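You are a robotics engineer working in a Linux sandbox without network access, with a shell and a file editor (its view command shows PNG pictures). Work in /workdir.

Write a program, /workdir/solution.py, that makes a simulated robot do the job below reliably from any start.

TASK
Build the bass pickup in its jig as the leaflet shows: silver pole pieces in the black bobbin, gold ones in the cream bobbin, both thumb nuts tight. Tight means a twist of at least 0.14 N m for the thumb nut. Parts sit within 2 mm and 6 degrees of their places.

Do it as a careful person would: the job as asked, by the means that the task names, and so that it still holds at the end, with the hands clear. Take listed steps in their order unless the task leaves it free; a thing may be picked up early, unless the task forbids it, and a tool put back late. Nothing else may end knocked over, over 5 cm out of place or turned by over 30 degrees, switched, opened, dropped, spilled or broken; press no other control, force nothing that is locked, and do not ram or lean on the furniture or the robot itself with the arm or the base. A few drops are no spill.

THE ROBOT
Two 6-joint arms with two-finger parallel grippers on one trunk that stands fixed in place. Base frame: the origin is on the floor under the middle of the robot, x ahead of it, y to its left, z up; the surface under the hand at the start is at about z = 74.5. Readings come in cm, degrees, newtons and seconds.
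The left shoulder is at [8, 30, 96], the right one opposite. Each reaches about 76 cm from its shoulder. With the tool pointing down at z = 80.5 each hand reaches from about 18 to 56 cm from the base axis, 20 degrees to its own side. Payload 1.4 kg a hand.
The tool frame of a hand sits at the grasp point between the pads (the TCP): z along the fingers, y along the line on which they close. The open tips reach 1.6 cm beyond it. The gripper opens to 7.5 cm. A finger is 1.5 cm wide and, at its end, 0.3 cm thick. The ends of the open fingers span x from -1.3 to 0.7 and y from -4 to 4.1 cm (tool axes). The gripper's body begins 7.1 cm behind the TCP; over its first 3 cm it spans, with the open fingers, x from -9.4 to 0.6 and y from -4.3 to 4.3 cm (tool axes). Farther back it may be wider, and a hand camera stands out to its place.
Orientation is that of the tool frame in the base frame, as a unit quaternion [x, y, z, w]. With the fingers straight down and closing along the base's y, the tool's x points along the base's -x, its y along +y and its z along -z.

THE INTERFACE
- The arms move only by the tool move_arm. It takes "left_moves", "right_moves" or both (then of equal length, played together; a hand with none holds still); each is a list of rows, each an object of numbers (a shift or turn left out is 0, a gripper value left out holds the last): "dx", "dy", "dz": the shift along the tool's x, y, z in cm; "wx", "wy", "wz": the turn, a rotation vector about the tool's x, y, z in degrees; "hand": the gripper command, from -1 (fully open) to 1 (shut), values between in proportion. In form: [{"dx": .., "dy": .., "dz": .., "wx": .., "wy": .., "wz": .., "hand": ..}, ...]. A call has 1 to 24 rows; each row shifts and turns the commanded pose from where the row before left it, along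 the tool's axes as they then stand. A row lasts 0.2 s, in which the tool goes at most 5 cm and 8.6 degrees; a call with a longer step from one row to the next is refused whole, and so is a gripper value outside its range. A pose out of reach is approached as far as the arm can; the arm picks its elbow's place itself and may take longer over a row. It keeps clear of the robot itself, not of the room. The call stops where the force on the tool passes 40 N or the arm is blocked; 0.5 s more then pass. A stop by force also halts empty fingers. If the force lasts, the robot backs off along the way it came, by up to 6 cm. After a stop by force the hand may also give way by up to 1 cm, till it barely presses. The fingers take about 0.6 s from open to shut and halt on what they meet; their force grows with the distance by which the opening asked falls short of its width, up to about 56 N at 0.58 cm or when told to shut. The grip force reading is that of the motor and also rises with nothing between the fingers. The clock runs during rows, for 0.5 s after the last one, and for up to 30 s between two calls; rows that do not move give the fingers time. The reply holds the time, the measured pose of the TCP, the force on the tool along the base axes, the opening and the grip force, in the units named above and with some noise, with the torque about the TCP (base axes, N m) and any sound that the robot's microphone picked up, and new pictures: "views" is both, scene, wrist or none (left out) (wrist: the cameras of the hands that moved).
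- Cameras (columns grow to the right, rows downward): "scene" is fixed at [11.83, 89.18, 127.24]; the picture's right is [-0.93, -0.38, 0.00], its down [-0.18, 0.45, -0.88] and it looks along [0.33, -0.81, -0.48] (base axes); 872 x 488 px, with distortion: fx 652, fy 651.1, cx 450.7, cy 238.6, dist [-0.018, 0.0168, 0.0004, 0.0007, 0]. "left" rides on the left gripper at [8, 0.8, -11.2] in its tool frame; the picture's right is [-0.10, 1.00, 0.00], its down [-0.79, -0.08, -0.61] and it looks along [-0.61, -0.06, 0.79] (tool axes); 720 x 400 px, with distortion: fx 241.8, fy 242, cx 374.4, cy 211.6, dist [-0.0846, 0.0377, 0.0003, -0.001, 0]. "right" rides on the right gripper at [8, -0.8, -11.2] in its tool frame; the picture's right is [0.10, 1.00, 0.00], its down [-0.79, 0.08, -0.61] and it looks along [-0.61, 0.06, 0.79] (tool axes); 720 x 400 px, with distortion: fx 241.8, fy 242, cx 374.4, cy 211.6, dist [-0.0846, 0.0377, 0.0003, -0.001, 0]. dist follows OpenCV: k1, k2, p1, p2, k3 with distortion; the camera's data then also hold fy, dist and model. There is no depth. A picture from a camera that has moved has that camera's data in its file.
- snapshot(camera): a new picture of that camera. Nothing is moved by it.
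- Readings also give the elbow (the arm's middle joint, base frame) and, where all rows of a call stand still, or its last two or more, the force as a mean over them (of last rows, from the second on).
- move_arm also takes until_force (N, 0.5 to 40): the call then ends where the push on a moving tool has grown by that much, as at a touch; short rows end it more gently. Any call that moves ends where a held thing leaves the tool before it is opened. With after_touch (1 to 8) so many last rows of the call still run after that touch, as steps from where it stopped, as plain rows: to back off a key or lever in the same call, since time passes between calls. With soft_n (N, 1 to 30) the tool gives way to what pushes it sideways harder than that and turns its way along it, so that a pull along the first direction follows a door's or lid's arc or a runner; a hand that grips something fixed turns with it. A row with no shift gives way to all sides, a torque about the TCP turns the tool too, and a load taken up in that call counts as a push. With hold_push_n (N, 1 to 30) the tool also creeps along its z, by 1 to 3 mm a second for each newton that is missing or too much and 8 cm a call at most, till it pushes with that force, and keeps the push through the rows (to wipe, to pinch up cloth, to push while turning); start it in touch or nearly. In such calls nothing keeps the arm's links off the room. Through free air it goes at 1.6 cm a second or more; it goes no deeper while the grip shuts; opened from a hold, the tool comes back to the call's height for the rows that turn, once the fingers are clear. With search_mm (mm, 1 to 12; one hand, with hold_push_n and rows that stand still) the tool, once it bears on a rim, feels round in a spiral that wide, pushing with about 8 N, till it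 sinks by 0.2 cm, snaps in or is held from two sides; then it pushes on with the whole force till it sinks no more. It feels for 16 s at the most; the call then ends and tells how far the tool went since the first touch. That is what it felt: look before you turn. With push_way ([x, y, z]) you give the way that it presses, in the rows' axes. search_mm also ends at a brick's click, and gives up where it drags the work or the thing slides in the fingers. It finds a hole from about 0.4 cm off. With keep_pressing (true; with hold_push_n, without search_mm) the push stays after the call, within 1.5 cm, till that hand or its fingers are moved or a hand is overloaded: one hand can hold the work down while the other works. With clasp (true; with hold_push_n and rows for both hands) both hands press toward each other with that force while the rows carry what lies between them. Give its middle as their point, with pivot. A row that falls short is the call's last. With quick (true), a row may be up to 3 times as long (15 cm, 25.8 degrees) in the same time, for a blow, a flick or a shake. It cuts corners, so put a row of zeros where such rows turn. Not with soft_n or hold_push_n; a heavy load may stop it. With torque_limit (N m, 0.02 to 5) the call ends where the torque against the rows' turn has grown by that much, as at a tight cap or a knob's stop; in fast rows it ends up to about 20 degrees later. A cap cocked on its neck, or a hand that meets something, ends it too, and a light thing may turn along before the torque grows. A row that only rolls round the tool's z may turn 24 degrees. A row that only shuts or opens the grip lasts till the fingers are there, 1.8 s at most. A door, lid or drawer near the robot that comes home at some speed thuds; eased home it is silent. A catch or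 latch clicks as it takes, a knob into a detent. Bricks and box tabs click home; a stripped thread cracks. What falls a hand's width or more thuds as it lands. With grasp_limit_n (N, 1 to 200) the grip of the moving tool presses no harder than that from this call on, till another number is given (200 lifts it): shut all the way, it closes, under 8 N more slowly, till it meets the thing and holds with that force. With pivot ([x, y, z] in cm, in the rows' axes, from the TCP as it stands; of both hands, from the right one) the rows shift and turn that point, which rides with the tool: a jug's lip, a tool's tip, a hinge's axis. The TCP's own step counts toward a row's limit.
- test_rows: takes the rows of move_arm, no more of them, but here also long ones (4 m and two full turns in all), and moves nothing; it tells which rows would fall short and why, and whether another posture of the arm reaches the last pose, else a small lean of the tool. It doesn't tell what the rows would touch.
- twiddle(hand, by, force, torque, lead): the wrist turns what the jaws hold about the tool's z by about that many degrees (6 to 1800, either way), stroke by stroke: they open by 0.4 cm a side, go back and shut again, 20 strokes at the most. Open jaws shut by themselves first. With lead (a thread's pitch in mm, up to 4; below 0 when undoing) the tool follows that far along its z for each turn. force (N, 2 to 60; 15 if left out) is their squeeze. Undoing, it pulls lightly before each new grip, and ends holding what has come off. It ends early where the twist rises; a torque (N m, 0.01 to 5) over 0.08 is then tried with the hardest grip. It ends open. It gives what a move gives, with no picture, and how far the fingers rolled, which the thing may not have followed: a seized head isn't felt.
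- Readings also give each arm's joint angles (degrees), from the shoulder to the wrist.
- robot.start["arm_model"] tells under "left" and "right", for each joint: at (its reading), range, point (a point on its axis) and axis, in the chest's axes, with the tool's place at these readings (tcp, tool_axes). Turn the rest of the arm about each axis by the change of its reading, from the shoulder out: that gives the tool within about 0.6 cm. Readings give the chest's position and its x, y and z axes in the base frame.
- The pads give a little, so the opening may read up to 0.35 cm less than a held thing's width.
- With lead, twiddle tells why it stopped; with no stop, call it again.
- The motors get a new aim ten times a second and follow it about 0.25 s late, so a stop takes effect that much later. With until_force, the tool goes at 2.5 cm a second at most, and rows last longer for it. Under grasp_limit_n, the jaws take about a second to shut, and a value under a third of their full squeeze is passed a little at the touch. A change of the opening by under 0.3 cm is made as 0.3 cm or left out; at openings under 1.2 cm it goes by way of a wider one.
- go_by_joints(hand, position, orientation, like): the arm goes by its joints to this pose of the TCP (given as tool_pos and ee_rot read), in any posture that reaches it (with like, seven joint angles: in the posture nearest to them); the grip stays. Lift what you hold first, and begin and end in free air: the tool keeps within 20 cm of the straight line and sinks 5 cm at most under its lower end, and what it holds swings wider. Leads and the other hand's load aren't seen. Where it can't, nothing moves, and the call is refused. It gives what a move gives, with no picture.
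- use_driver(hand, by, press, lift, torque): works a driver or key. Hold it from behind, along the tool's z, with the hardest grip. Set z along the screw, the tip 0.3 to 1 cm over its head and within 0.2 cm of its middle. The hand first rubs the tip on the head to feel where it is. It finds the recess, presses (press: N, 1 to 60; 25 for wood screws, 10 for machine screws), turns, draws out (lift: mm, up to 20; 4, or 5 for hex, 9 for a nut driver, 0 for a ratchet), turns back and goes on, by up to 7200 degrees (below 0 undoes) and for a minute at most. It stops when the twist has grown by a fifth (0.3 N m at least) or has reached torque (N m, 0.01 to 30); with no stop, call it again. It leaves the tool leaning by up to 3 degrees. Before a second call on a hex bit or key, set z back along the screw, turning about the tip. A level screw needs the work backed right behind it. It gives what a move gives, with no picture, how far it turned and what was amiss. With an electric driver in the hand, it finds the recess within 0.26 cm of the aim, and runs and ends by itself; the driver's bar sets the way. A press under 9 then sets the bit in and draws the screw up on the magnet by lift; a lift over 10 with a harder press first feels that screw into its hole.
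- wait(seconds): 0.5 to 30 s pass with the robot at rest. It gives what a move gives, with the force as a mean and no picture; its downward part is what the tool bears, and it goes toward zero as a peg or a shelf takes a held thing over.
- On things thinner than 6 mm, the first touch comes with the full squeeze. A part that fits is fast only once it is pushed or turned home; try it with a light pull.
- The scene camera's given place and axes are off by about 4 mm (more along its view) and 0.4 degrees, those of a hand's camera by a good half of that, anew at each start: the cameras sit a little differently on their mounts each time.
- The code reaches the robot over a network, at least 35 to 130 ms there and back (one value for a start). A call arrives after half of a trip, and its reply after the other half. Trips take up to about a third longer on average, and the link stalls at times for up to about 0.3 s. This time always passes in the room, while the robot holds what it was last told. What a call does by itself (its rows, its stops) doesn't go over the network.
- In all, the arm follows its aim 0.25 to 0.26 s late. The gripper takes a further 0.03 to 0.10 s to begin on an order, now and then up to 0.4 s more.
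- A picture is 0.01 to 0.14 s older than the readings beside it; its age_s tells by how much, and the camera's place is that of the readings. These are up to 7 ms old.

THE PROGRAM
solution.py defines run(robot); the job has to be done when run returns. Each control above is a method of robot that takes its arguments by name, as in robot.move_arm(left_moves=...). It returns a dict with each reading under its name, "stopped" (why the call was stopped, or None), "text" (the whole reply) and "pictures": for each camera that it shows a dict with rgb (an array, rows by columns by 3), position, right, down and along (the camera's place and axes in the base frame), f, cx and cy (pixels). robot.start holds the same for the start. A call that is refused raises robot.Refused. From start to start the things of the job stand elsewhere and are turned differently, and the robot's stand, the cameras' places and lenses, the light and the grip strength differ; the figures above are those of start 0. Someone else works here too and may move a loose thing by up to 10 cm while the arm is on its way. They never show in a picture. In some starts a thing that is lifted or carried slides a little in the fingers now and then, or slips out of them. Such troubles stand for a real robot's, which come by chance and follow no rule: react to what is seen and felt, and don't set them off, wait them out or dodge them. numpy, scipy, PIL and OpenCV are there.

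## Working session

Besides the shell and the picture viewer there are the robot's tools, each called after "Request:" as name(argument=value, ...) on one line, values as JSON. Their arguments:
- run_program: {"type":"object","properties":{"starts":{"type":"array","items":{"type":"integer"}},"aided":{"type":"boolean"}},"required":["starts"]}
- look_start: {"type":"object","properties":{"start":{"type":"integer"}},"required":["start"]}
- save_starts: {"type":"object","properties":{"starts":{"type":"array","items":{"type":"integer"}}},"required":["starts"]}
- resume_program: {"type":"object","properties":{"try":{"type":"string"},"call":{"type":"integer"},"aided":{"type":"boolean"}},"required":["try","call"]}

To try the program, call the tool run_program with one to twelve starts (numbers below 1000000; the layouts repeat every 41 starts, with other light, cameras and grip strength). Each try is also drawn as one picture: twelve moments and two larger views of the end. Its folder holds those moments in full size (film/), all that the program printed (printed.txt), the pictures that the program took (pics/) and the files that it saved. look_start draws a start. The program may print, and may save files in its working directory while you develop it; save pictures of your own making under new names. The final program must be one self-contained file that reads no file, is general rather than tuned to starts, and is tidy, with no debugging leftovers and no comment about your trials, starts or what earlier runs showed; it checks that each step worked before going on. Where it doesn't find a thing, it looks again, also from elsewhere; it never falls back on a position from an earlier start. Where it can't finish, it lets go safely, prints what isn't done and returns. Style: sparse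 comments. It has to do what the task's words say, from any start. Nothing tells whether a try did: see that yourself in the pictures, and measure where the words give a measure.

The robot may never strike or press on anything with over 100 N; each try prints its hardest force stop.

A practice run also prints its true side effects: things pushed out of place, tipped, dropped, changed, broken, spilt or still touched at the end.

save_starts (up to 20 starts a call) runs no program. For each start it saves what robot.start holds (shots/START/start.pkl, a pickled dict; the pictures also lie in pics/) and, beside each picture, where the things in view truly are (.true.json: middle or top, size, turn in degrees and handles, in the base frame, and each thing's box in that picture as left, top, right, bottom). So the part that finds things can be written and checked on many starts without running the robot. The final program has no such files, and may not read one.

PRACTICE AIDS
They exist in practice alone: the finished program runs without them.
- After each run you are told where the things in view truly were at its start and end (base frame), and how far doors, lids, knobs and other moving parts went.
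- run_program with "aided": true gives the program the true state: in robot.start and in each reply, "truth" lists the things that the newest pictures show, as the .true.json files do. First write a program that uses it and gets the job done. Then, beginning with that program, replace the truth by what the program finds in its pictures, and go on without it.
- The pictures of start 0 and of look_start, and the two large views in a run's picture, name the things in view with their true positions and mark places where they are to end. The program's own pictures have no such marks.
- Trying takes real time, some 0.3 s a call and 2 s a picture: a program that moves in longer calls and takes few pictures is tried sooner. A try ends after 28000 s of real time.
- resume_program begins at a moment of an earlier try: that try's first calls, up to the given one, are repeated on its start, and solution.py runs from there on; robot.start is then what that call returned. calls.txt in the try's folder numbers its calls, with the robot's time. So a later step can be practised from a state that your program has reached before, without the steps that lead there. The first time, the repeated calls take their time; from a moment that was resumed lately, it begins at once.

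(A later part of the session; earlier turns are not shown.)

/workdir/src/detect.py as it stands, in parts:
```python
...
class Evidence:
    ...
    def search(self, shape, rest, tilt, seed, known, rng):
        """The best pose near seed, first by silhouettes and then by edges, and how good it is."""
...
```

View /workdir/tmp/m.png

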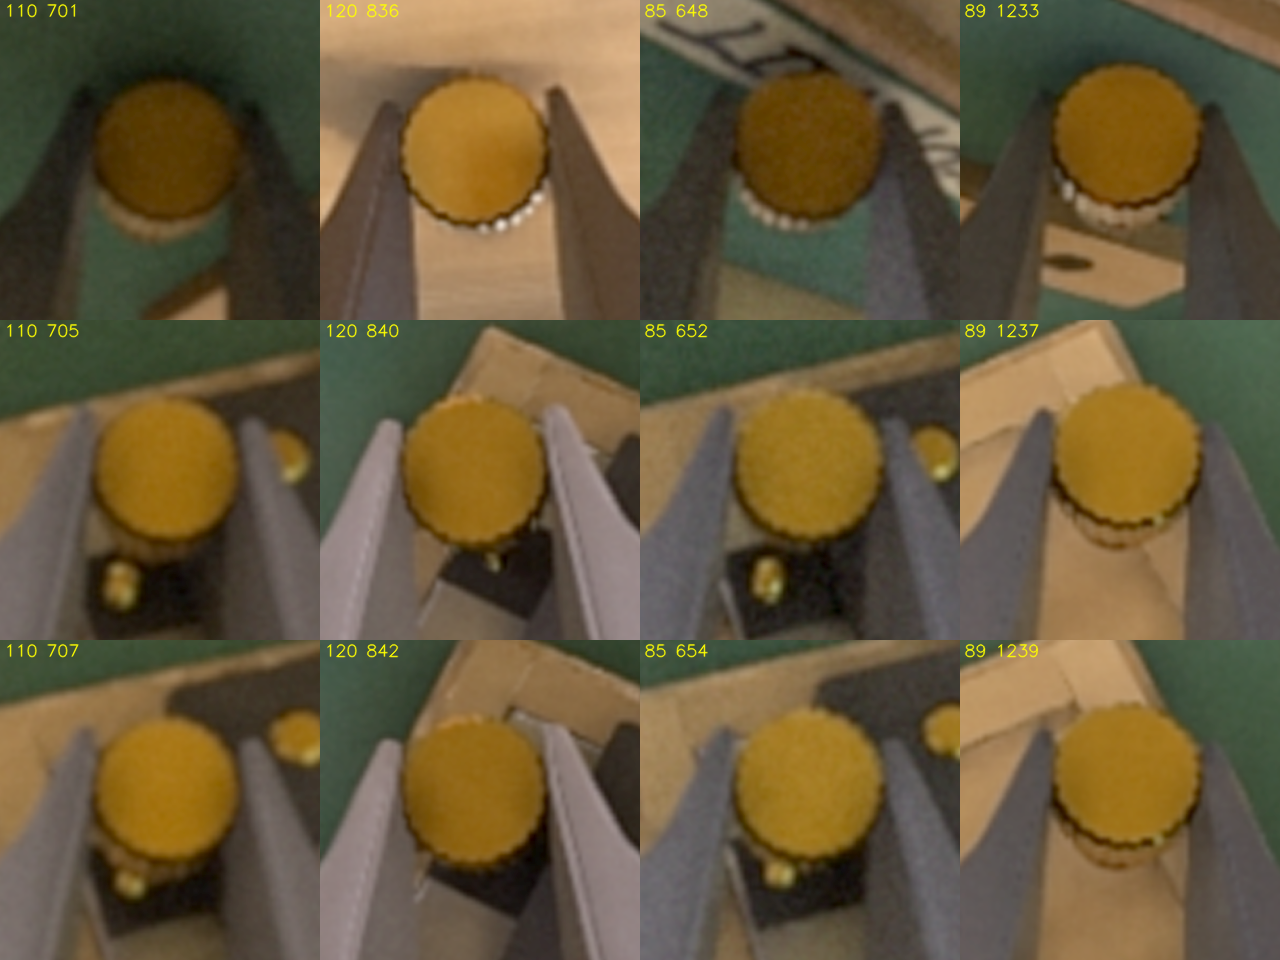

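```bash
cd /workdir; cat > pk <<'E'
#!/bin/bash
# pk run_start pattern before [maxlines]
grep -v "    aim" /workdir/runs/$1/log.txt | grep -m1 -B$3 -E "$2" | grep -vE "  off|paleness|  lower" | sed 's/  */ /g; s/\[ /[/g; s/ \]/]/g' | sed -E 's/held [a-z]* shares (\[[^]]*\]) \[[^]]*\]/held \1/; s/T \[[^ ]* [^ ]* [^ ]* /T [/; s/(#[0-9]+) \[.*/\1/' | cut -c1-150 | head -${4:-40}
E
chmod +x pk; ./pk 062_start108 "pole will not" 58 36; echo; ./pk 062_start98 "pole will not" 58 36; echo;  ./pk 062_start110 "pole is not where it was$" 24
```

```text
 tried [0. 0. 0.] [-0.03 0. -0.13]
 wiggle 0.3668093518045108
 peck felt 0.49 seen 0.50 T [-0.07 0.04 -0.49] TRUE[-0.08 0.11 -0.51] t2 y54 #356
 in jig [-0.02 -0.02 0. -0.08 0.06 -0.] [0.65 0.23 0.21] TRUE[0. -0.05 -0.01] t0 y55 #362
<<< gold pole 4 True call 362 t 530 cpu 92 22:14
>>> silver pole 1
stud [0.02 -6.17 2.95] 0.5180586431590425 [(array([0. , 0. , 2.8]), -90.0)]
stud [0.03 6.06 2.95] 0.6080824762868254 [(array([0. , 0. , 2.8]), -90.0)]
bobbin [1.22 -0.02 2.95] [-0.01 -0.02 0.06 0.01 0.03 0.] TRUE[-0.02 0.02 -0.05] t0 y0 #370
bobbin [-1.12 -0.05 2.95] [-0.01 0.02 -0.11 0.05 0. 0.] TRUE[0.02 -0.05 -0.05] t0 y0 #370
route pole [-10.48 17.31 1.1] left cost 2.0 direct 2.0 start 0.1 to [-1.12 -2.9 3.9] [0. 0. 1.] G [0. 35. 0.] [0.6 0. 1.46]
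 refit pole share 0.65 [0.01 0.04 -0. -0. -0.03 0.] [348] TRUE[-0.02 0.02 0.] t0 y49 #372
 refit pole share 0.64 [-0.02 0.06 0.01 -0.01 -0.01 0.] [271] TRUE[-0.01 0.03 0.] t0 y49 #374
 closed 0.82 0.95
 refit pole share 0.70 [0.05 -0.06 0. 0.04 0.1 -0.] [267] TRUE[0.02 -0.04 0.] t0 y51 #376
 in hand [-0.1 -0.05 1.47] [0.57 -0. -0.82]
carry cost [3.46]
 short [0.01 -0.39 -0.52 -0. 0.06 0.15] [-47.18 59.95 63.01 42.09 29.79 -112.7]
 held [0.67 0.67 0.76] 566 TRUE[-0.01 -0.07 0.07] t1 y29 #380
 held [0.7 0.7 0.78] 544 TRUE[-0.01 -0.07 0.] t0 y29 #382
 on rim [0.72 0.72] [0.06 -0.1 -0. -0. 0. 0.03] sight -0.99 TRUE[-0.05 -0.03 -0.] t2 y28 #387
 held [0.74 0.74 0.79] 522 TRUE[-0.01 -0.1 -0.05] t2 y28 #389
 tried [0. 0. 0.] [0.02 -0.01 -0.03]
 peck felt 0.00 seen 0.15 T [-0.03 -0.12 -0.] TRUE[-0.08 -0.2 -0.] t1 y29 #403
 tried [-0.02 0.08 0.] [-0.12 0.12 -0.09]
 peck felt 0.00 seen 0.07 T [-0.12 0.1 -0.] TRUE[-0.18 -0. -0.] t2 y28 #413
 tried [-0.04 -0.08 0.] [0.02 -0.09 0.01]
 peck felt -0.01 seen 0.16 T [0.04 -0.11 0.01] TRUE[0.02 -0.2 -0.] t2 y27 #420
 held [0.74 0.74 0.77] 535 TRUE[-0.05 -0.05 -0.01] t2 y27 #422
 on rim [0.76 0.76] [0.05 -0.08 -0. -0. -0.01 0.01] sight -0.99 TRUE[-0.07 -0.12 -0.] t2 y28 #427
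 held [0.76 0.76 0.77] 524 TRUE[-0.08 -0.12 -0.01] t2 y28 #429
 tried [0.02 0.08 0.] [0.07 0.12 -0.04]
 peck felt 0.00 seen -0.04 T [0.06 0.08 -0.] TRUE[0.02 -0. -0.] t2 y28 #436
 tried [-0.06 0. 0.] [-0.06 0. -0.08]
 peck felt 0.00 seen 0.10 T [-0.06 -0.02 -0.] TRUE[-0.08 -0.1 -0.] t2 y28 #442
 tried [0. 0.08 0.] [0.01 0.05 -0.01]

 tried [0. 0. 0.] [-0.03 0.04 -0.19]
 wiggle 0.23902908418021784
 peck felt 0.46 seen 0.46 T [-0.04 -0.04 -0.46] TRUE[-0.03 -0.07 -0.5] t1 y-38 #335
 in jig [-0.02 -0.03 -0. -0.05 0.03 -0.03] [0.56 0.24 0.2] TRUE[0.03 -0. 0.03] t0 y-36 #341
<<< gold pole 4 True call 341 t 489 cpu 76 22:13
>>> silver pole 1
stud [0.01 -6.11 2.95] 0.45983533388218356 [(array([0. , 0. , 2.8]), -90.0)]
stud [-0.02 6.09 2.95] 0.5150159340354742 [(array([0. , 0. , 2.8]), -90.0)]
bobbin [1.21 0.02 2.94] [-0.02 0.01 0.22 0.03 0.03 -0.01] TRUE[-0.01 -0.02 -0.04] t0 y0 #349
bobbin [-1.13 0.01 2.94] [0.01 -0.04 0.07 0.06 0.02 -0.01] TRUE[0.03 -0.01 -0.04] t0 y0 #349
found pole [-7.06 -32.1 -0.44] [-0.08 -1. 0.] 0.72 TRUE[-0.24 -0.2 0.04] t90 y86 #355
route pole [-7.06 -32.1 -0.44] right cost 3.7 direct 3.7 start 2.2 to [-1.12 -2.84 3.89] [0. 0. 1.] G [0. 50. 0.] [1.26 0. 1.27]
 refit pole share 0.34 [0.04 -0. 1.75 -0.13 -0.21 -0.] [279] TRUE[-0.11 0.01 0.04] t90 y86 #357
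 refit pole share 0.54 [0.1 -0.01 -1.06 -0.15 -0.07 -0.] [163] TRUE[0.04 0.08 0.04] t90 y86 #359
 closed 0.82 0.95
 refit pole share 0.49 [0.08 -0. -0.06 -0.01 -0. 0.] [147] TRUE[-0.02 0.19 0.04] t90 y86 #361
 in hand [-0.21 0.01 1.64] [0.77 0. -0.64]
carry cost [1.74]
 held [0.39 0.36 0.37] 503 TRUE[0.11 -0.01 0.05] t0 y49 #365
 held [0.34 0.31 0.31] 486 TRUE[0.08 0.11 -0.03] t0 y49 #367
 on rim [0.44 0.44] [0.03 0.03 0. 0.02 -0.05 -0.01] sight -0.95 TRUE[0.02 0.14 0.01] t0 y49 #371
 held [0.38 0.39 0.39] 468 TRUE[0.1 0.12 -0.04] t1 y49 #373
 tried [0. 0. 0.] [-0. -0.08 -0.08]
 peck felt 0.03 seen 0.08 T [-0.01 -0.05 -0.03] TRUE[0.02 0.04 0.01] t1 y49 #382
 tried [-0.02 0.04 0.] [-0.01 0.01 -0.11]
 peck felt 0.00 seen 0.14 T [-0.02 0.1 -0.] TRUE[0.02 0.24 0.01] t1 y48 #395
 tried [-0.06 0.08 0.] [-0.12 0.03 -0.09]
 peck felt 0.01 seen 0.13 T [-0.1 -0. -0.01] TRUE[-0.08 0.14 0.01] t1 y48 #404
 held [0.37 0.37 0.38] 474 TRUE[0.08 0.07 0.01] t1 y48 #406
 on rim [0.51 0.51] [0.02 -0.02 -0. -0.03 -0.06 0.] sight -0.95 TRUE[0.07 0.11 0.01] t2 y47 #411
 held [0.53 0.53 0.53] 458 TRUE[0.06 0.1 -0.03] t2 y47 #413
 tried [0.1 -0.02 0.] [0.09 -0.05 -0.08]
 peck felt 0.02 seen 0.02 T [0.07 -0.01 -0.02] TRUE[0.12 0.14 0.01] t2 y48 #421
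 tried [-0.02 0.1 0.] [-0.05 0.03 -0.07]
 peck felt 0.02 seen 0.11 T [-0.06 -0. -0.02] TRUE[0.02 0.14 0.01] t2 y47 #432
 tried [0.06 0.06 0.] [0.04 0.05 -0.07]

 refit pole share 0.35 [0.03 -0.03 0. 0.02 0. -0.] [242] TRUE[-0. 0.1 -0.01] t0 y59 #270
 refit pole share 0.40 [-0.01 -0.02 0. -0.03 0.03 -0.] [253] TRUE[0.03 0.07 -0.01] t0 y59 #272
 refit pole share 0.44 [0.04 0.01 -0.01 0.05 -0. -0.] [245] TRUE[-0.02 0.08 -0.01] t0 y59 #274
 closed 0.8 0.95
 refit pole share 0.18 [-0.02 0.02 -0. 0. 0.02 0.] [248] TRUE[-0.01 0.02 -0.01] t0 y59 #276
 in hand [-0.31 0. 1.53] [0.34 -0. -0.94]
carry cost [1.19]
 held [0.52 0.51 0.51] 237 TRUE[-0.13 -0.01 -0.01] t1 y-27 #279
 held [0.4 0.44 0.49] 237 TRUE[-0.05 -0.06 -0.05] t0 y-27 #281
 on rim [0.56 0.56] [0.04 0. -0. -0. -0.01 -0.02] sight -0.98 TRUE[-0.07 -0.02 0.] t0 y-27 #287
 held [0.56 0.56 0.62] 233 TRUE[-0. 0.01 0.02] t0 y-27 #289
 tried [0. 0. 0.] [0.07 -0.02 -0.1]
 peck felt 0.07 seen 0.25 T [0.12 -0.04 -0.07] TRUE[0.1 -0.02 -0.1] t1 y-30 #300
 tried [-0.04 0.02 0.] [0.01 -0.04 -0.19]
 peck felt 0.66 seen 0.72 T [0.03 -0.02 -0.66] TRUE[-0.04 -0.02 -0.7] t2 y-30 #317
 in jig [0.02 -0.01 -0. 0. -0.02 -0.01] [0.44 0.22 0.21] TRUE[0.03 0.06 0.01] t0 y-34 #323
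<<< gold pole 3 True call 323 t 432 cpu 67 22:12
>>> gold pole 4
route pole [-19.42 4.2 0.15] right cost 0.1 direct 0.1 start 0.1 to [1.18 2.77 3.9] [0. 0. 1.] G [0. 15. 0.] [0.27 0. 1.61]
 refit pole share 0.29 [-0.01 -0. 0. 0.01 -0.04 -0.] [155] TRUE[0.03 0.08 0.05] t0 y58 #325
Trying again: the pole is not where it was
```

```bash
cd /workdir; ./lg 062_start106 "push|beam|found bob|route" 230 | sed 's/  */ /g; s/\[ /[/g; s/ \]/]/g' | head -40; cat tmp/far3.py; ./pk 062_start110 "where it was put" 12; ./pk 062_start85 "sits badly" 10
```

```text
== 062_start106
found bobbin [12.4 8.99 0.69] [0. -0. 1.] 0.27 TRUE[-0. 0.01 -0.09] t0 y51 #47
found bobbin [-22.77 16.33 -0.3] [-0.01 -0. 1.] -0.77 TRUE[0.07 -0.03 -0.] t0 y-4 #47
found bobbin [12.41 8.98 0.66] [-0. -0. 1.] 0.24 TRUE[-0.01 0.02 -0.06] t0 y51 #63
route bobbin [12.41 8.98 0.66] left cost 12.9 direct inf start 6.4 to [-22.76 -0.35 -0.25] [0. 0. 1.] G [-35. -35. -85.] [0. -3.85 1.29]
 beam 782 53.8 4.0 [10. 4. 60.] [13. 15. 80.] [11. 7. 77.] [12. 11. 80.] [13. 13. 86.] [10. 1. 70.]
 beam 5204 53.9 2.9 [9. 9. 59.] [10. 4. 75.] [11. 24. -79.] [11. 10. 70.] [10. 7. 69.] [11. 12. 81.]
push bobbin [12.41 8.98 0.66] yaw 51 gain 0.6 left [9.98 4.41 0.66] 60 [-0. -0.83 -0.56] [12.89 11.67] [-3. -5.2] 0.0
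 push from [-0.07 0.78 0.13 -0.16 -0.05 -0.16] [-3.45 76.23 54.37 -5.32 -20.68 70.9] TRUE[-0.01 0.02 -0.06] t0 y51 #70
 push to [0.31 -1.04 0.79 0.62 0.58 0.42] [-8.83 70.01 67.51 -15.2 -15.61 74.2] TRUE[0.72 0.89 -0.06] t0 y61 #71
found bobbin [10.73 5.23 0.68] [0.02 0.02 1.] 0.18 TRUE[-0.03 -0.03 -0.08] t0 y61 #78
route bobbin [10.73 5.23 0.68] left cost 11.7 direct inf start 5.3 to [-22.76 -0.35 -0.25] [0. 0. 1.] G [-35. -35. -85.] [0. -2.35 1.29]
 beam 895 52.3 3.0 [10. 14. -89.] [10. 11. 84.] [11. 5. 75.] [11. 7. 69.] [10. 2. 76.] [13. 11. 70.]
 beam 5974 51.5 1.1 [8. 23. -80.] [8. 10. 69.] [9. 20. -80.] [7. 10. 10.] [8. 16. 65.] [10. 13. 78.]
push bobbin [10.73 5.23 0.68] yaw 61 gain 1.0 left [10.23 13.73 0.64] -89 [-0. 0.74 -0.67] [9.75 1.98] [0. 10.] 0.0
 push from [-0.15 -0.24 -0.18 0.15 -0.01 0.43] [-29.71 79.02 39.72 14.31 22.49 -72.9] TRUE[-0.03 -0.03 -0.08] t0 y61 #86
 push to [0.04 0.43 -0.15 -0.16 -0.28 -0.29] [-20.43 66.56 67.63 -2.48 16.02 -79.6] TRUE[2.97 -4.33 -0.04] t0 y24 #88
found bobbin [13.26 9.38 0.64] [0.01 0. 1.] 0.20 TRUE[0.04 0.02 -0.04] t0 y23 #99
route bobbin [13.26 9.38 0.64] left cost inf direct inf start inf to [0.92 0.51 4.06] [0.17 -0.05 0.98] G [41. 41. -83.] [0. 0.95 3.81]
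 beam 233 55.0 5.1 [13. 13. 76.] [13. 11. 53.] [11. 4. 66.] [12. 7. 69.] [11. 6. -82.] [10. 4. 36.]
 beam 4288 55.1 2.3 [10. 8. 60.] [13. 22. 90.] [9. 10. -8.] [8. 7. 9.] [11. 10. 76.] [10. 5. 70.]
push bobbin [13.26 9.38 0.64] yaw 23 gain 8.4 left [12.87 13.2 0.62] 76 [-0. 0.69 -0.72] [12.87 4.23] [2.39 6.58] 0.0
 push from [0.29 0.69 0.03 -0.2 0.12 -0.32] [-22.32 78.8 40.11 15.21 2.8 -91.9] TRUE[0.04 0.02 -0.04] t0 y23 #106
 push to [-0.09 -0.29 -0.35 0.04 -0.38 0.06] [-15.65 79.8 37.9 15.5 -2.11 -97.] TRUE[0.53 -1.8 0.08] t12 y-80 #107
found bobbin [13.18 11.48 0.65] [0.01 -0.02 1.] 0.18 TRUE[-0.08 0.02 -0.05] t0 y-79 #114
route bobbin [13.18 11.48 0.65] left cost inf direct inf start inf to [0.92 0.51 4.06] [0.17 -0.05 0.98] G [41. 41. -83.] [0. 0.95 3.81]
 beam 566 55.3 3.4 [10. 14. 69.] [10. 5. 69.] [11. 7. 70.] [13. 11. 78.] [13. 21. 90.] [12. 17. -17.]
 beam 5099 54.4 1.7 [8. 22. -80.] [7. 11. 50.] [9. 20. -88.] [8. 11. 75.] [8. 8. -20.] [10. 17. 82.]
push bobbin [13.18 11.48 0.65] yaw -79 gain 7.7 left [9.97 14.14 0.61] 69 [-0.53 0.45 -0.72] [8.5 8.17] [-1.56 8.86] 0.0
 push from [0.07 0.39 -0.06 -0.11 0.09 -0.2] [-22.95 76.4 37.79 24.69 23.29 -18.8] TRUE[-0.08 0.02 -0.05] t0 y-79 #122
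 push to [-0.11 0.09 -0.06 -0.05 -0.32 -0.05] [-14.75 61.89 67.52 7.02 18.02 -25.2] TRUE[3.63 -2.34 -0.01] t12 y63 #124
found bobbin [13.72 11.7 0.9] [0.2 0.24 0.95] 0.23 TRUE[-0.12 0.1 -0.3] t12 y63 #130
route bobbin [13.72 11.7 0.9] left cost inf direct inf start inf to [0.92 0.51 4.06] [0.17 -0.05 0.98] G [41. 41. -83.] [0. 0.95 3.81]
push bobbin [13.72 11.7 0.9] yaw 64 gain -inf
found bobbin [13.64 11.83 0.65] [0.2 -0.01 0.98] 0.14 TRUE[-0.04 -0.03 -0.05] t12 y63 #144
route bobbin [13.64 11.83 0.65] left cost inf direct inf start inf to [0.92 0.52 4.06] [0.17 -0.05 0.98] G [41. 41. -83.] [0. 0.95 3.81]
push bobbin [13.64 11.83 0.65] yaw 64 gain -inf
found bobbin [13.64 11.82 0.65] [0.2 -0.01 0.98] 0.11 TRUE[-0.04 -0.02 -0.05] t12 y63 #156
route bobbin [13.64 11.82 0.65] left cost inf direct inf start inf to [0.92 0.51 4.06] [0.17 -0.05 0.98] G [41. 41. -83.] [0. 0.95 3.81]
push bobbin [13.64 11.82 0.65] yaw 64 gain -inf
from far2 import *
import time
yaw=lambda T:round((rotvec(T[:3,:3])[2]+90)%180-90)
for i in map(int,sys.argv[1:]):
    j=ideal(i)
    for p in j.parts:
        if p.pose is None or p.shape not in(BOBBIN,COVER) or abs(p.pose[2,2])<.5: continue
        j.map_room(p); g=GRASPS[p.shape.name]
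        for n in range(9):
            c=j.hardness(g,p.pose)[0]
            if c<4.5: break
            t=time.time(); gain,push=j.plan_push(p); print(i,p.shape.name,p.pose[:3,3].round(1),'hard %.1f'%c,end=' ')
            if push is None: print('none'); break
            arm,path,end,kind=push
            q,s=joints(arm.hand,j.board@path[0]); print('gain %.1f'%gain,arm.hand,'->',end[:3,3].round(1),'yaw',yaw(p.pose),yaw(end),'lean %.0f roll %.0f wag %.0f str %.1f'%(np.degrees(np.arccos(-path[0][2,2])),q[5],q[4],s),'way',(path[-1]-path[0])[:2,3].round(1),kind[2],'hard %.1f'%j.hardness(g,end)[0],'%.0fs'%(time.time()-t),flush=True)
            if gain<0 and c<14: break
            p.pose=end
 closed 0.8 0.95
 refit pole share 0.39 [0.01 -0.02 0.01 0.02 -0.04 -0.] [274] TRUE[0.02 0.08 -0.] t0 y-47 #187
 in hand [-0.37 -0.05 1.41] [0.35 0. -0.94]
carry cost [0.64]
 held [0.62 0.62 0.39] 223 TRUE[-0.06 0. -0.09] t1 y28 #190
 held [0.59 0.58 0.59] 216 TRUE[-0.03 -0.03 -0.03] t0 y28 #192
 on rim [0.6 0.59] [0.06 -0.01 -0. -0.04 -0.03 -0.06] sight -0.97 TRUE[-0.05 0.06 0.] t0 y30 #198
 held [0.5 0.5 0.51] 206 TRUE[0. 0.06 -0.02] t1 y30 #200
 tried [0. 0. 0.] [-0.11 -0.1 -0.3]
 peck felt 0.72 seen 0.64 T [-0.05 -0.1 -0.72] TRUE[-0.1 -0.02 -0.7] t2 y33 #207
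 in jig [-0.01 -0.03 -0. -0.07 0. -0.] [0.25 0.24 0.25] TRUE[-0.03 -0.02 0.01] t0 y33 #214
 in jig [0.01 -0.02 -0. -0.06 -0.03 -0.01] [0.27 0.21 0.23] TRUE[-0.04 0.01 0.01] t0 y33 #220
Trying again: the pole is not where it was put
route pole [-10.8 23.82 1.08] right cost 1.1 direct 1.1 start 0.4 to [1.17 2.79 3.9] [0. 0. 1.] G [0. -25. 0.] [-0.44 0. 1.55]
 refit pole share 0.65 [0.04 0.02 -0.01 0.01 -0.02 -0.] [190] TRUE[-0.03 0.02 0.02] t0 y66 #305
 refit pole share 0.53 [0.04 0.04 -0. 0. -0. -0.] [169] TRUE[-0.03 0.03 0.02] t0 y66 #307
 closed 0.82 0.95
 refit pole share 0.52 [0. -0. -0. -0. 0.01 0.] [178] TRUE[0.02 0.06 0.02] t0 y66 #309
 in hand [-0.28 0.01 1.27] [-0.41 -0. -0.91]
carry cost [inf]
Trying again: the pole sits badly in the hand
```

View /workdir/runs/062_start106/film.png

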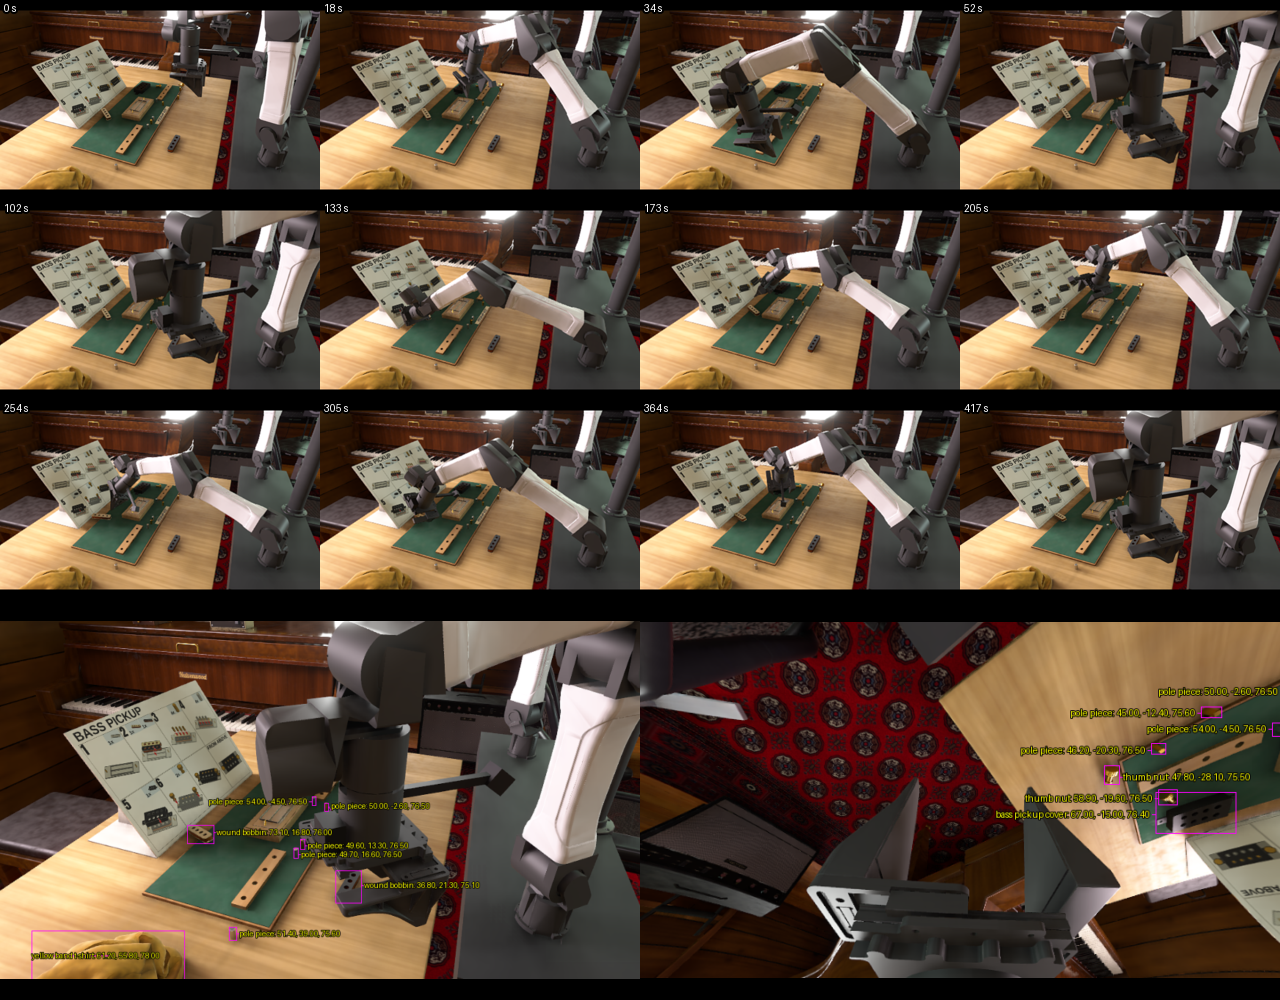

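```bash
cd /workdir; cat > tmp/hard.py <<'E'
import re,glob,sys
for f in sorted(glob.glob('/workdir/runs/0[56]*/log.txt')):
    L=[l for l in open(f) if not l.startswith('    aim')]
    for i,l in enumerate(L):
        if re.match('route (bobbin|cover)',l):
            c=float(re.search(r'start (\S+)',l).group(1))
            if 4<c<99:
                ev=next((x for x in L[i+1:] if re.match('route|Trying|<<<|  push from|  in hand',x)),'')
                g=next((re.search(r'gain \S+',x).group(0) for x in L[i+1:i+12] if x.startswith('push') and 'gain' in x),'')
                print(f[14:26],l.split()[1],c,g,ev[:11] if ev[:2]=='  ' else ev[:50].strip())
E
python tmp/hard.py | tail -60; ./lg 061 "push to" 130;  ./lg 062 "push to" 130
```

```text
== 061_start43
== 061_start45
  push to [ 0.12 -0.99 -0.58  0.14 -0.54  0.4 ] [ -0.36  72.02  62.71  -9.39 -11.41 -81.9 ] TRUE[ 0.31 -2.94  0.02] t0 y1 #71
  push to [-0.02 -0.41 -0.1   0.18 -0.25  0.54] [ 9.66 82.89 32.58 13.88 -6.91 40.8 ] TRUE[-1.13 -1.5  -0.03] t0 y37 #93
  push to [ 0.11 -0.04  0.17  0.12 -0.01 -0.11] [ 13.15  40.5  120.68 -25.41  17.18  61.8 ] TRUE[16.39 -3.17 -0.05] t0 y52 #119
  push to [ 0.24 -0.98 -0.07  0.42 -0.21  0.46] [  8.13  40.97 113.1  -11.2   25.71  75.  ] TRUE[ 0.71 -0.45 -0.04] t0 y81 #142
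== 061_start47
  push to [-0.54 -0.64 -0.01  0.26 -0.18  0.4 ] [-22.7   77.27  41.81  11.71  -0.71  92.8 ] TRUE[ 3.39  3.91 -0.01] t0 y18 #70
  push to [-0.54 -0.36 -0.32 -0.05 -0.46  0.26] [-24.2   80.71  37.32   9.02  -6.7  -93.4 ] TRUE[ 1.73 -1.52 -0.04] t2 y72 #87
  push to [ 0.42 -0.59  0.42  0.27  0.29  0.14] [-23.72  78.59  41.4    7.61   1.09  92.8 ] TRUE[ 0.78  0.32 -0.08] t0 y71 #102
  push to [ 0.32 -0.05  0.19  0.17  0.54 -0.26] [-28.37  76.7   46.2    5.8    3.81  96.1 ] TRUE[ 0.47  0.69 -0.07] t0 y-77 #124
== 061_start56
== 061_start59
  push to [ 0.04 -0.24 -0.44  0.34 -0.41  0.08] [ 30.1   75.96  46.01  14.19  -7.31 -97.6 ] TRUE[-0.04  0.39 -0.01] t0 y81 #70
== 061_start60
  push to [-0.03  0.33 -0.18 -0.11 -0.09 -0.23] [ 1.33 62.47 73.11 -1.89 -0.8  50.2 ] TRUE[  0.23 -14.09   0.44] t29 y2 #73
  push to [-0.19 -0.96 -0.6   0.44 -0.45  0.64] [ 1.1  66.52 58.28 11.68 -0.9  -0.  ] TRUE[ 0.28 -1.3  -0.04] t0 y0 #99
== 061_start64
  push to [-0.1  -0.95 -1.01  0.24 -0.84  0.39] [ -0.4   71.58  63.25 -10.73 -12.3  -78.5 ] TRUE[ 0.29 -1.33  0.09] t0 y-3 #72
  push to [-0.1  -0.9  -0.11  0.22 -0.21  0.39] [ -3.48  74.48  56.95  -7.47  11.83 -62.1 ] TRUE[ 0.09 -0.54 -0.01] t0 y-2 #91
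  push to [ 0.16 -0.77 -0.4   0.25 -0.66  0.27] [  1.38  82.84  34.12  19.01  -7.41 -98.4 ] TRUE[ 0.44 -0.65 -0.01] t0 y13 #108
  push to [ 0.42 -1.65 -0.04  0.6  -0.21  0.64] [  6.18  50.79  99.42 -16.39  30.5   76.4 ] TRUE[ 1.05 -0.16 -0.01] t0 y79 #125
  push to [-0.06 -0.73 -0.08  0.45  0.07  0.34] [ 15.71  38.47 109.73  -4.08   3.11   3.7 ] TRUE[ 0.53 -0.03  0.06] t0 y79 #145
== 061_start74
  push to [-0.06 -1.13  0.08  0.28 -0.24  0.55] [ -5.26  71.38  63.42  -9.79  -7.79 -74.3 ] TRUE[ 0.62 -1.63 -0.01] t0 y-7 #68
  push to [ 0.11  0.05 -0.08  0.06 -0.08 -0.01] [ -6.89  77.    52.75   0.27   5.69 -84.71] TRUE[ 0.57 -0.29 -0.02] t0 y-2 #88
  push to [-0.15 -0.26  0.17  0.06  0.2   0.02] [ -2.72  47.69 110.33 -19.59  32.4  100.8 ] TRUE[12.07 -0.14 -0.02] t0 y12 #108
  push to [-0.11 -0.17 -0.18  0.06  0.02  0.07] [ -1.73  50.97 102.76 -15.92  31.49  99.6 ] TRUE[ 8.51 -0.75 -0.01] t0 y20 #132
  push to [-0.02 -0.27  0.04  0.08 -0.    0.03] [ -2.1   49.08 107.16 -18.32  32.   100.  ] TRUE[ 9.54 -0.49 -0.03] t0 y29 #157
  push to [ 0.28  0.11 -0.4   0.05 -0.42 -0.01] [  7.94  36.51 124.39 -26.3   -5.79  -4.9 ] TRUE[15.86 -1.8  -0.  ] t0 y61 #181
  push to [ 0.32 -1.23 -0.45  0.6  -0.32  0.44] [  8.42  34.52 124.3  -21.8   -2.29 -22.  ] TRUE[ 0.82 -0.96 -0.06] t0 y68 #204
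  push to [ 0.13  0.06 -0.57  0.25 -0.39  0.03] [ 20.2   84.3   33.31  12.21  -9.3  -95.4 ] TRUE[0.87 4.19 0.05] t0 y-3 #774
  push to [ 0.2   0.54  0.13 -0.1   0.42 -0.21] [-16.49  76.08  50.19   4.5  -10.5   82.8 ] TRUE[1.81 0.82 0.05] t0 y-2 #799
  push to [-0.15 -0.04 -0.13  0.08 -0.14 -0.13] [ 19.35  73.14  56.3   -0.09  -0.5  -88.1 ] TRUE[ 1.5  -0.44  0.04] t0 y2 #817
  push to [ 0.04 -0.52  0.69  0.22  0.35  0.28] [-23.92  80.71  38.6   15.2   26.69 114.1 ] TRUE[0.48 0.28 0.07] t0 y-6 #835
  push to [-0.05 -0.12  0.07  0.19  0.48 -0.08] [-23.2   78.7   35.41  27.32   2.    93.7 ] TRUE[0.32 0.7  0.03] t0 y8 #856
== 062_start106
  push to [ 0.31 -1.04  0.79  0.62  0.58  0.42] [ -8.83  70.01  67.51 -15.2  -15.61  74.2 ] TRUE[ 0.72  0.89 -0.06] t0 y61 #71
  push to [ 0.04  0.43 -0.15 -0.16 -0.28 -0.29] [-20.43  66.56  67.63  -2.48  16.02 -79.6 ] TRUE[ 2.97 -4.33 -0.04] t0 y24 #88
  push to [-0.09 -0.29 -0.35  0.04 -0.38  0.06] [-15.65  79.8   37.9   15.5   -2.11 -97.  ] TRUE[ 0.53 -1.8   0.08] t12 y-80 #107
  push to [-0.11  0.09 -0.06 -0.05 -0.32 -0.05] [-14.75  61.89  67.52   7.02  18.02 -25.2 ] TRUE[ 3.63 -2.34 -0.01] t12 y63 #124
== 062_start108
== 062_start109
  push to [-0.1  -0.36  0.66  0.47  0.46  0.29] [-26.23  73.52  53.28   7.08  -1.9   85.3 ] TRUE[ 1.78 -0.37 -0.06] t0 y61 #69
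  push to [ 0.28  0.01  0.33  0.15  0.39 -0.27] [-33.06  71.44  55.31  12.5    9.61  96.9 ] TRUE[ 0.29  0.41 -0.04] t0 y89 #84
== 062_start110
  push to [ 0.7  -0.52 -0.01 -0.02  0.25  0.43] [  0.94  61.71  70.95   5.74 -15.19 -68.39] TRUE[-0.33  0.35 -0.04] t0 y2 #65
== 062_start116
== 062_start117
== 062_start120
  push to [ 0.18 -0.01  0.39  0.19  0.4  -0.11] [-29.37  76.77  44.7   16.41   7.81  97.3 ] TRUE[ 0.81  0.67 -0.  ] t0 y1 #73
  push to [ 0.29 -1.62 -0.48  0.87 -0.22  0.92] [ 15.39  63.55  70.92   1.61  10.79 -81.9 ] TRUE[ 1.94 -0.52 -0.01] t0 y17 #98
== 062_start85
== 062_start87
  push to [-0.22 -0.06 -0.83  0.38 -0.6  -0.19] [  31.84   74.52   46.48   20.37   -9.09 -100.21] TRUE[ 2.59 -0.5  -0.04] t0 y85 #
== 062_start89
  push to [-0.71 -1.33 -0.22  0.44 -0.54  0.82] [-19.63  61.39  72.5   11.5   14.69 -74.  ] TRUE[-2.22 -1.51  0.01] t0 y-54 #74
== 062_start92
== 062_start98Traceback (most recent call last):
  File "/workdir/tmp/hard.py", line 6, in <module>
    c=float(re.search(r'start (\S+)',l).group(1))
            ^^^^^^^^^^^^^^^^^^^^^^^^^^^^^^^^^
AttributeError: 'NoneType' object has no attribute 'group'
```

```bash
cd /workdir; sed -i "s/if re.match('route (bobbin|cover)',l):/if re.match('route (bobbin|cover).*start',l):/" tmp/hard.py; python tmp/hard.py | tail -70 | sed 's/  */ /g' | paste - - | column -t -s$'\t'; cat src/room.py
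```

```text
from shapes import *


def raised(T, dz):
    return frame(None, (0, 0, dz)) @ T


# Sections of a finger: z, back edge, thickness.
FINGER_SECTIONS = [(1.6, -0.6, 0.3), (1.2, -0.9, 0.34), (0.8, -1.25, 0.4), (0.4, -1.6, 0.46), (0.0, -1.9, 0.52), (-0.6, -2.4, 0.62),
                   (-1.3, -3.05, 0.75), (-2.3, -3.9, 1.1), (-3.3, -5.0, 1.5), (-4.2, -6.2, 1.85), (-5.5, -9.4, 2.4)]
SECTIONS, FINGER_CORNER = np.array(FINGER_SECTIONS).T, np.array([0.65, 0, 1.6])
FINGER_POINTS = np.array([(x, y, z) for z, back, thick in FINGER_SECTIONS for x in np.linspace(0.65, back, 4)
                          for y in (0.0, 0.3 + (thick - 0.3) * (1 - 0.6 * (0.65 - x) / (0.65 - back)))])
TIP_POINTS = np.r_[[(x, s * np.interp(-z, -SECTIONS[0], SECTIONS[2]), z) for z in 1.6 - np.linspace(0, 1.6, 22) ** 2 for s in (1, -1)
                    for x in (0.65, np.interp(-z, -SECTIONS[0], SECTIONS[1]))],
                   lattice(np.linspace(-0.6, 0.65, 12), (-0.3, 0.3), [1.6]), lattice((-0.6, 0.65), np.linspace(-0.3, 0.3, 7), [1.6])]
BODY_POINTS = np.concatenate([lattice(np.linspace(-9.4, 0.7, 6), np.linspace(-4.3, 4.3, 6), [-7.0, -10.0]),
                              lattice([-14.0, -9.0, -4.4, -1.4], [-3.0, 0.0, 3.0], [-14.0, -17.0, -20.0]),
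                              lattice([7.4, 9.0, 10.7], [-2.1, -0.7, 0.7, 2.1], [-10.3, -13.2]), lattice([2.0, 3.5, 5.0, 6.5], [0.0], [-11.0])])


def finger_points(*widths):
    return np.concatenate([(FINGER_POINTS + [0, w / 2, 0]) * [1, s, 1] for w in set(widths) for s in (1, -1)])


POSTS = [((-1.0, y - 7, 70.0), (13.0, y + 7, 104.0)) for y in (30, -30)]


def support(x, y):
    """The height of the table, the board and its fittings."""
    z = np.full(np.shape(x), TABLE, np.float32)
    for lo, hi in [BOARD] + RACKS + [JIG, JIG_RIM]:
        z[(x > lo[0]) & (x < hi[0]) & (y > lo[1]) & (y < hi[1])] = hi[2]
    return z


class Room:
    """Height maps of all that the hands must keep clear of, grown sideways by each of MARGINS."""

    CELL, CORNER, MARGINS = 0.125, np.array([-60.0, -75.0]), (0.14, 0.4, 1.0)

    def __init__(self, board):
        x, y = np.meshgrid(*(np.arange(c, -c, self.CELL) for c in self.CORNER), indexing="ij")
        bx, by = move(board, np.stack([x, y, 0 * x], -1)).transpose(2, 0, 1)[:2]
        leaflet = np.clip(2.0 * (x - 17.6) + TABLE, TABLE, 27.0) * (np.abs(y) < 33)
        shirt = np.clip(3.0 * (14.0 - np.hypot(x - 1.0, y - 53.0)) + TABLE, TABLE, 9.0)
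        beam = np.where((bx < BEAM[1][0]) & (np.abs(by) < BEAM[1][1]), BEAM[1][2] - FELT_HEIGHT, TABLE)
        posts = np.where((np.hypot(bx - 6, np.abs(by) - 30) < 6.5) | (np.hypot(bx + 4, by) < 6), 50.0, TABLE)
        piano = np.where((y < -58) & (x > -6), 30.0, TABLE)
        self.fixed = np.float32(np.max([support(x, y), np.where(leaflet > 0, leaflet, TABLE), shirt, beam, posts, piano], 0))
        self.update([])

    def update(self, things):
        z = self.fixed.copy()
        for shape, T in things:
            for solid in shape.solids:
                P = move(T, solid.points)
                cells = np.int32(np.round((P[:, 1::-1] - self.CORNER[::-1]) / self.CELL))
                lo = np.maximum(cells.min(0), 0)
                patch = z[lo[1]:cells[:, 1].max() + 1, lo[0]:cells[:, 0].max() + 1]
                if patch.size:
                    mask = cv2.fillConvexPoly(np.zeros(patch.shape, np.uint8), cv2.convexHull(cells - lo), 1) > 0
                    patch[mask] = np.maximum(patch[mask], P[:, 2].max())
        sizes = [2 * round(m / self.CELL) + 1 for m in self.MARGINS]
        self.maps = [cv2.dilate(z, cv2.getStructuringElement(cv2.MORPH_ELLIPSE, (n, n))) for n in sizes]

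    def gaps(self, T, P, levels):
        """For poses T, the least height of the points P over the maps of these levels."""
        W = P @ np.swapaxes(T[..., :3, :3], -1, -2) + T[..., None, :3, 3]
        cell = np.clip(np.rint((W[..., :2] - self.CORNER) / self.CELL).astype(int), 0, np.array(self.fixed.shape) - 1)
        return [(W[..., 2] - self.maps[k][cell[..., 0], cell[..., 1]]).min(-1) for k in levels]

    def crowding(self, T, width, spare, least=0.04):
        """What it costs that hands at poses T, shut on this width or opened by spare, are near something; inf if they touch."""
        tight, = self.gaps(T, finger_points(width, width + spare), [0])
        easy, = self.gaps(T, finger_points(width + 2 * spare), [1])
        body, = self.gaps(T, BODY_POINTS, [2])
        return np.where((tight > least) & (body > 0.6 + 2 * least), 1.0 * (easy < 0) + np.maximum(0.2 - tight, 0) * 3 + np.maximum(2 - body, 0), np.inf)

    def clearance(self, T, width, load=None):
        return self.gaps(T, np.concatenate([finger_points(width), BODY_POINTS] + ([] if load is None else [load])), [2])[0]bash: column: command not found
```

```bash
cd /workdir; python tmp/hard.py | tail -70 | sed 's/  */ /g; s/_start//; s/Trying again: the//' | paste - - -; ./lg 061_start47 "^push" 100;./lg 061_start59 "^push" 100; ./lg 061_start74 "^push cov" 100; ./lg 062 "^push" 100 | grep -v ==
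```

```text
05624/ bobbin 6.7 in hand [	05724/ bobbin 6.7 in hand [	05836/ bobbin 4.5 route bobbin [ 0.78 18.15 0.64] right cost 5.9 di
0584/l bobbin 6.1 route bobbin [-2.03 35.44 -0.26] left cost 5.9 dir	06019/ bobbin 4.6 gain 4.8 push from	06027/ bobbin 4.7 gain -0.2 in hand [
06145/ cover 4.4 in hand [	06147/ bobbin 6.7 gain -2.0 in hand [	06159/ bobbin 6.0 gain -0.0 in hand [
06174/ cover 6.4 gain -1.0 in hand [	062106 bobbin 6.4 gain 0.6 push from	062106 bobbin 5.3 gain 1.0 push from
062120 bobbin 5.3 gain 2.1 push from	06287/ bobbin 5.9 gain 2.1 push from	06289/ bobbin 6.2 gain 3.8 push from
== 061_start47
push bobbin [11.71  3.62  0.65] yaw 18 gain 6.7 left [ 8.01 -1.11  0.61] 14 [-0.   -0.69 -0.72] [12.
push bobbin [11.35  2.9   0.76] yaw 18 gain 5.9 left [11.57  5.92  0.74] 65 [-0.    0.74 -0.67] [10.
push bobbin [13.26  4.44  0.72] yaw 72 gain 2.4 left [10.02 -4.32  0.68] 70 [-0.   -0.74 -0.67] [13.
push bobbin [10.84 -3.9   0.72] yaw 71 gain 7.4 left [ 9.93 -8.29  0.67] -66 [-0.   -0.74 -0.67] [ 9
push bobbin [10.42 -7.67  0.63] yaw -76 gain -2.0 right [ 9.9  -6.53  0.57] -71 [-0.    0.74 -0.67] 
== 061_start59
push bobbin [ 9.75 10.9   0.66] yaw -68 gain 6.6 right [ 9.54 12.31  0.61] 67 [-0.    0.69 -0.72] [6
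push bobbin [ 9.51 12.75  0.65] yaw 81 gain -0.0 left [ 7.36 16.37  0.6 ] 50 [-0.    0.64 -0.77] [ 3
== 061_start74
push cover [12.41 -4.89  0.96] yaw -12 gain 4.4 right [10.03 -2.59  0.95] -15 [-0.    0.79 -0.62] [ 
push cover [10.92  1.62  0.97] yaw -3 gain 6.6 left [ 8.89 -3.02  0.95] 3 [-0.   -0.79 -0.62] [12.16
push cover [10.67 -2.21  0.97] yaw -2 gain 5.8 right [9.1  2.64 0.96] -4 [-0.    0.79 -0.62] [11.31 
push cover [10.58  2.32  0.96] yaw 2 gain 3.9 left [10.02 -0.28  0.93] -12 [-0.   -0.79 -0.62] [11.5
push cover [10.51  0.06  0.98] yaw -6 gain 7.0 left [10.08 -6.4   0.97] 19 [-0.   -0.64 -0.77] [9.65
push cover [10.43 -5.66  0.96] yaw 8 gain -1.0 right [ 9.54 -3.64  0.94] 10 [-0.    0.83 -0.56] [ 11
push bobbin [12.41  8.98  0.66] yaw 51 gain 0.6 left [9.98 4.41 0.66] 60 [-0.   -0.83 -0.56] [12.89 
push bobbin [10.73  5.23  0.68] yaw 61 gain 1.0 left [10.23 13.73  0.64] -89 [-0.    0.74 -0.67] [9.
push bobbin [13.26  9.38  0.64] yaw 23 gain 8.4 left [12.87 13.2   0.62] 76 [-0.    0.69 -0.72] [12.
push bobbin [13.18 11.48  0.65] yaw -79 gain 7.7 left [ 9.97 14.14  0.61] 69 [-0.53  0.45 -0.72] [8.
push bobbin [13.72 11.7   0.9 ] yaw 64 gain -inf
push bobbin [13.64 11.83  0.65] yaw 64 gain -inf
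push bobbin [13.64 11.82  0.65] yaw 64 gain -inf
push bobbin [13.59 11.77  0.72] yaw 64 gain -inf
push bobbin [13.65 11.83  0.64] yaw 64 gain -inf
push bobbin [13.63 11.81  0.68] yaw 63 gain -inf
push bobbin [11.22 -0.86  0.67] yaw 85 gain 11.1 left [ 7.52 -5.63  0.66] 34 [-0.   -0.74 -0.67] [12
push bobbin [ 9.28 -5.96  0.66] yaw 61 gain 11.2 left [  8.51 -10.11   0.64] -74 [-0.   -0.69 -0.72]
push bobbin [15.51 16.74 -0.2 ] yaw 2 gain 9.3 right [15.32 14.92 -0.26] 12 [-0.45  0.53 -0.72] [14.
push bobbin [12.7   2.93  0.65] yaw -7 gain 11.7 left [10.79 -6.07  0.6 ] 10 [-0.   -0.69 -0.72] [13
push bobbin [11.61 -5.37  0.66] yaw 1 gain 2.1 right [ 8.46 -3.78  0.61] 16 [-0.    0.69 -0.72] [13.
push bobbin [10.33  6.19  0.68] yaw 85 gain 2.1 right [ 6.91 14.1   0.64] -70 [-0.    0.64 -0.77] [1
push bobbin [9.94 5.81 0.65] yaw -68 gain 3.8 left [10.42 14.61  0.59] 89 [-0.    0.64 -0.77] [9.12 
```

```bash
cd /workdir; grep -cE "slipped|left the tool" runs/0[3-6]*/log.txt | grep -v ":0"; ./lg 061 "Trying|!!" 120 | uniq -c
```

```text
runs/053_start2/log.txt:2
runs/056_start24/log.txt:2
runs/058_start1/log.txt:2
runs/058_start21/log.txt:2
runs/058_start36/log.txt:3
runs/060_start19/log.txt:2
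runs/061_start45/log.txt:2
      1 == 061_start43
      1 Trying again: the bobbin is not where it was
      1 == 061_start45
      1 !! stopped stopped in row 1 (right hand): the held thing left the tool; the commanded pose is now the measured one 793
      1 Trying again: stopped in row 1 (right hand): the held thing left the tool; the commanded pose is now the measured one
      2 Trying again: the nut sits badly in the hand
      1 == 061_start47
      1 Trying again: the bobbin is not where it was
      1 == 061_start56
      1 Trying again: the bobbin cannot be taken the right way
      1 Trying again: the bobbin is not down in its place
      1 == 061_start59
      3 Trying again: the bobbin is not down in its place
      1 == 061_start60
      5 Trying again: the nut is not where it was
      1 == 061_start64
      1 Trying again: the bobbin is not down in its place
      1 == 061_start74
      1 Trying again: the bobbin sits badly in the hand
      1 Trying again: the pole is of the other colour
```

```bash
cd /workdir; for r in 053_start2 056_start24 058_start1 058_start21 058_start36 060_start19 061_start45; do echo == $r; grep -v "    aim" runs/$r/log.txt | grep -B2 -E "^!!.*left the tool|slipped" | cut -c1-110; done; grep -v "    aim" runs/061_start45/log.txt | grep -B4 "sits badly" | cut -c1-160
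```

```text
== 053_start2
  in hand [0.49 0.02 2.1 ] [-0.41 -0.   -0.91]
carry cost [0.37]
!! stopped stopped in row 4 (right hand): the held thing left the tool; the commanded pose is now the measured
== 056_start24
  in hand [ 0.86 -0.02  1.97] [-0.65 -0.   -0.76]
carry cost [0.6]
!! stopped stopped in row 12 (left hand): the held thing left the tool; the commanded pose is now the measured
== 058_start1
  stroke 118 33 [0.1, 0.02, 0.25] [0.9, 0.1, 0.8] 2.05 29.8 [-0.01 -0.    0.12] [1.63 0.09 0.01 0.07] (array([
  refit nut share 0.53 [ 0.04 -0.04  0.    0.04 -0.05 -0.  ] [314] TRUE[0.02 0.08 0.  ] t0 y-48 #957
!! stopped stopped in row 13 (right hand): the held thing left the tool; the commanded pose is now the measure
== 058_start21
  stroke 109 33 [0.03, -0.07, 0.21] [-9.7, 2.9, -0.2] 2.05 30.1 [ 0.01 -0.12 -0.05] [ 0.74 -0.08  0.08 -0.51] 
  stroke 109 33 [0.0, -0.2, 0.3] [-10.9, 2.8, -0.6] 2.05 29.0 [-0.02 -0.02 -0.11] [ 0.87 -0.08  0.05 -0.31] (a
!! stopped stopped in row 11 (left hand): the held thing left the tool; the commanded pose is now the measured
== 058_start36
  off [ 0.09 -0.27  0.19  0.06  0.08  0.1 ] [21.23 54.08 74.62 13.82 -0.29 -2.5 ]
  paleness 0.48 -> 0.43
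!! stopped stopped in row 1 (right hand): the held thing left the tool; the commanded pose is now the measured
--
  refit nut share 0.58 [-0.02 -0.03 -0.02 -0.02  0.   -0.  ] [319] TRUE[-0.14  0.07  0.  ] t0 y41 #1226
  stroke 119 63 [0.1, -0.01, 0.03] [3.8, -1.8, -1.0] 2.04 55.9 [0.09 0.1  0.13] [ 1.3  -0.07  0.11  0.02] (arr
!! stopped stopped in row 13 (right hand): the held thing left the tool; the commanded pose is now the measure
== 060_start19
  in hand [ 0.79 -0.04  1.92] [-0.59  0.01 -0.81]
carry cost [0.3]
!! stopped stopped in row 9 (left hand): the held thing left the tool; the commanded pose is now the measured 
== 061_start45
  in hand [-1.02 -0.05  1.67] [ 0.76  0.01 -0.64]
carry cost [6.47]
!! stopped stopped in row 1 (right hand): the held thing left the tool; the commanded pose is now the measured
  closed 2.09 2.15
  refit nut share 0.48 [ 0.03  0.05 -0.11  0.03 -0.   -0.  ] [221] TRUE[-0.03  0.01  0.05] t80 y-71 #819
  in hand [-0.99  0.01  1.4 ] [ 0.76  0.   -0.64]
carry cost [inf]
Trying again: the nut sits badly in the hand
--
  closed 2.09 2.15
  refit nut share 0.39 [ 0.02  0.02  0.49  0.06 -0.05  0.  ] [221] TRUE[-0.04  0.08  0.13] t88 y-62 #850
  in hand [-0.94  0.01  1.54] [ 0.76 -0.01 -0.64]
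carry cost [inf]
Trying again: the nut sits badly in the hand
```

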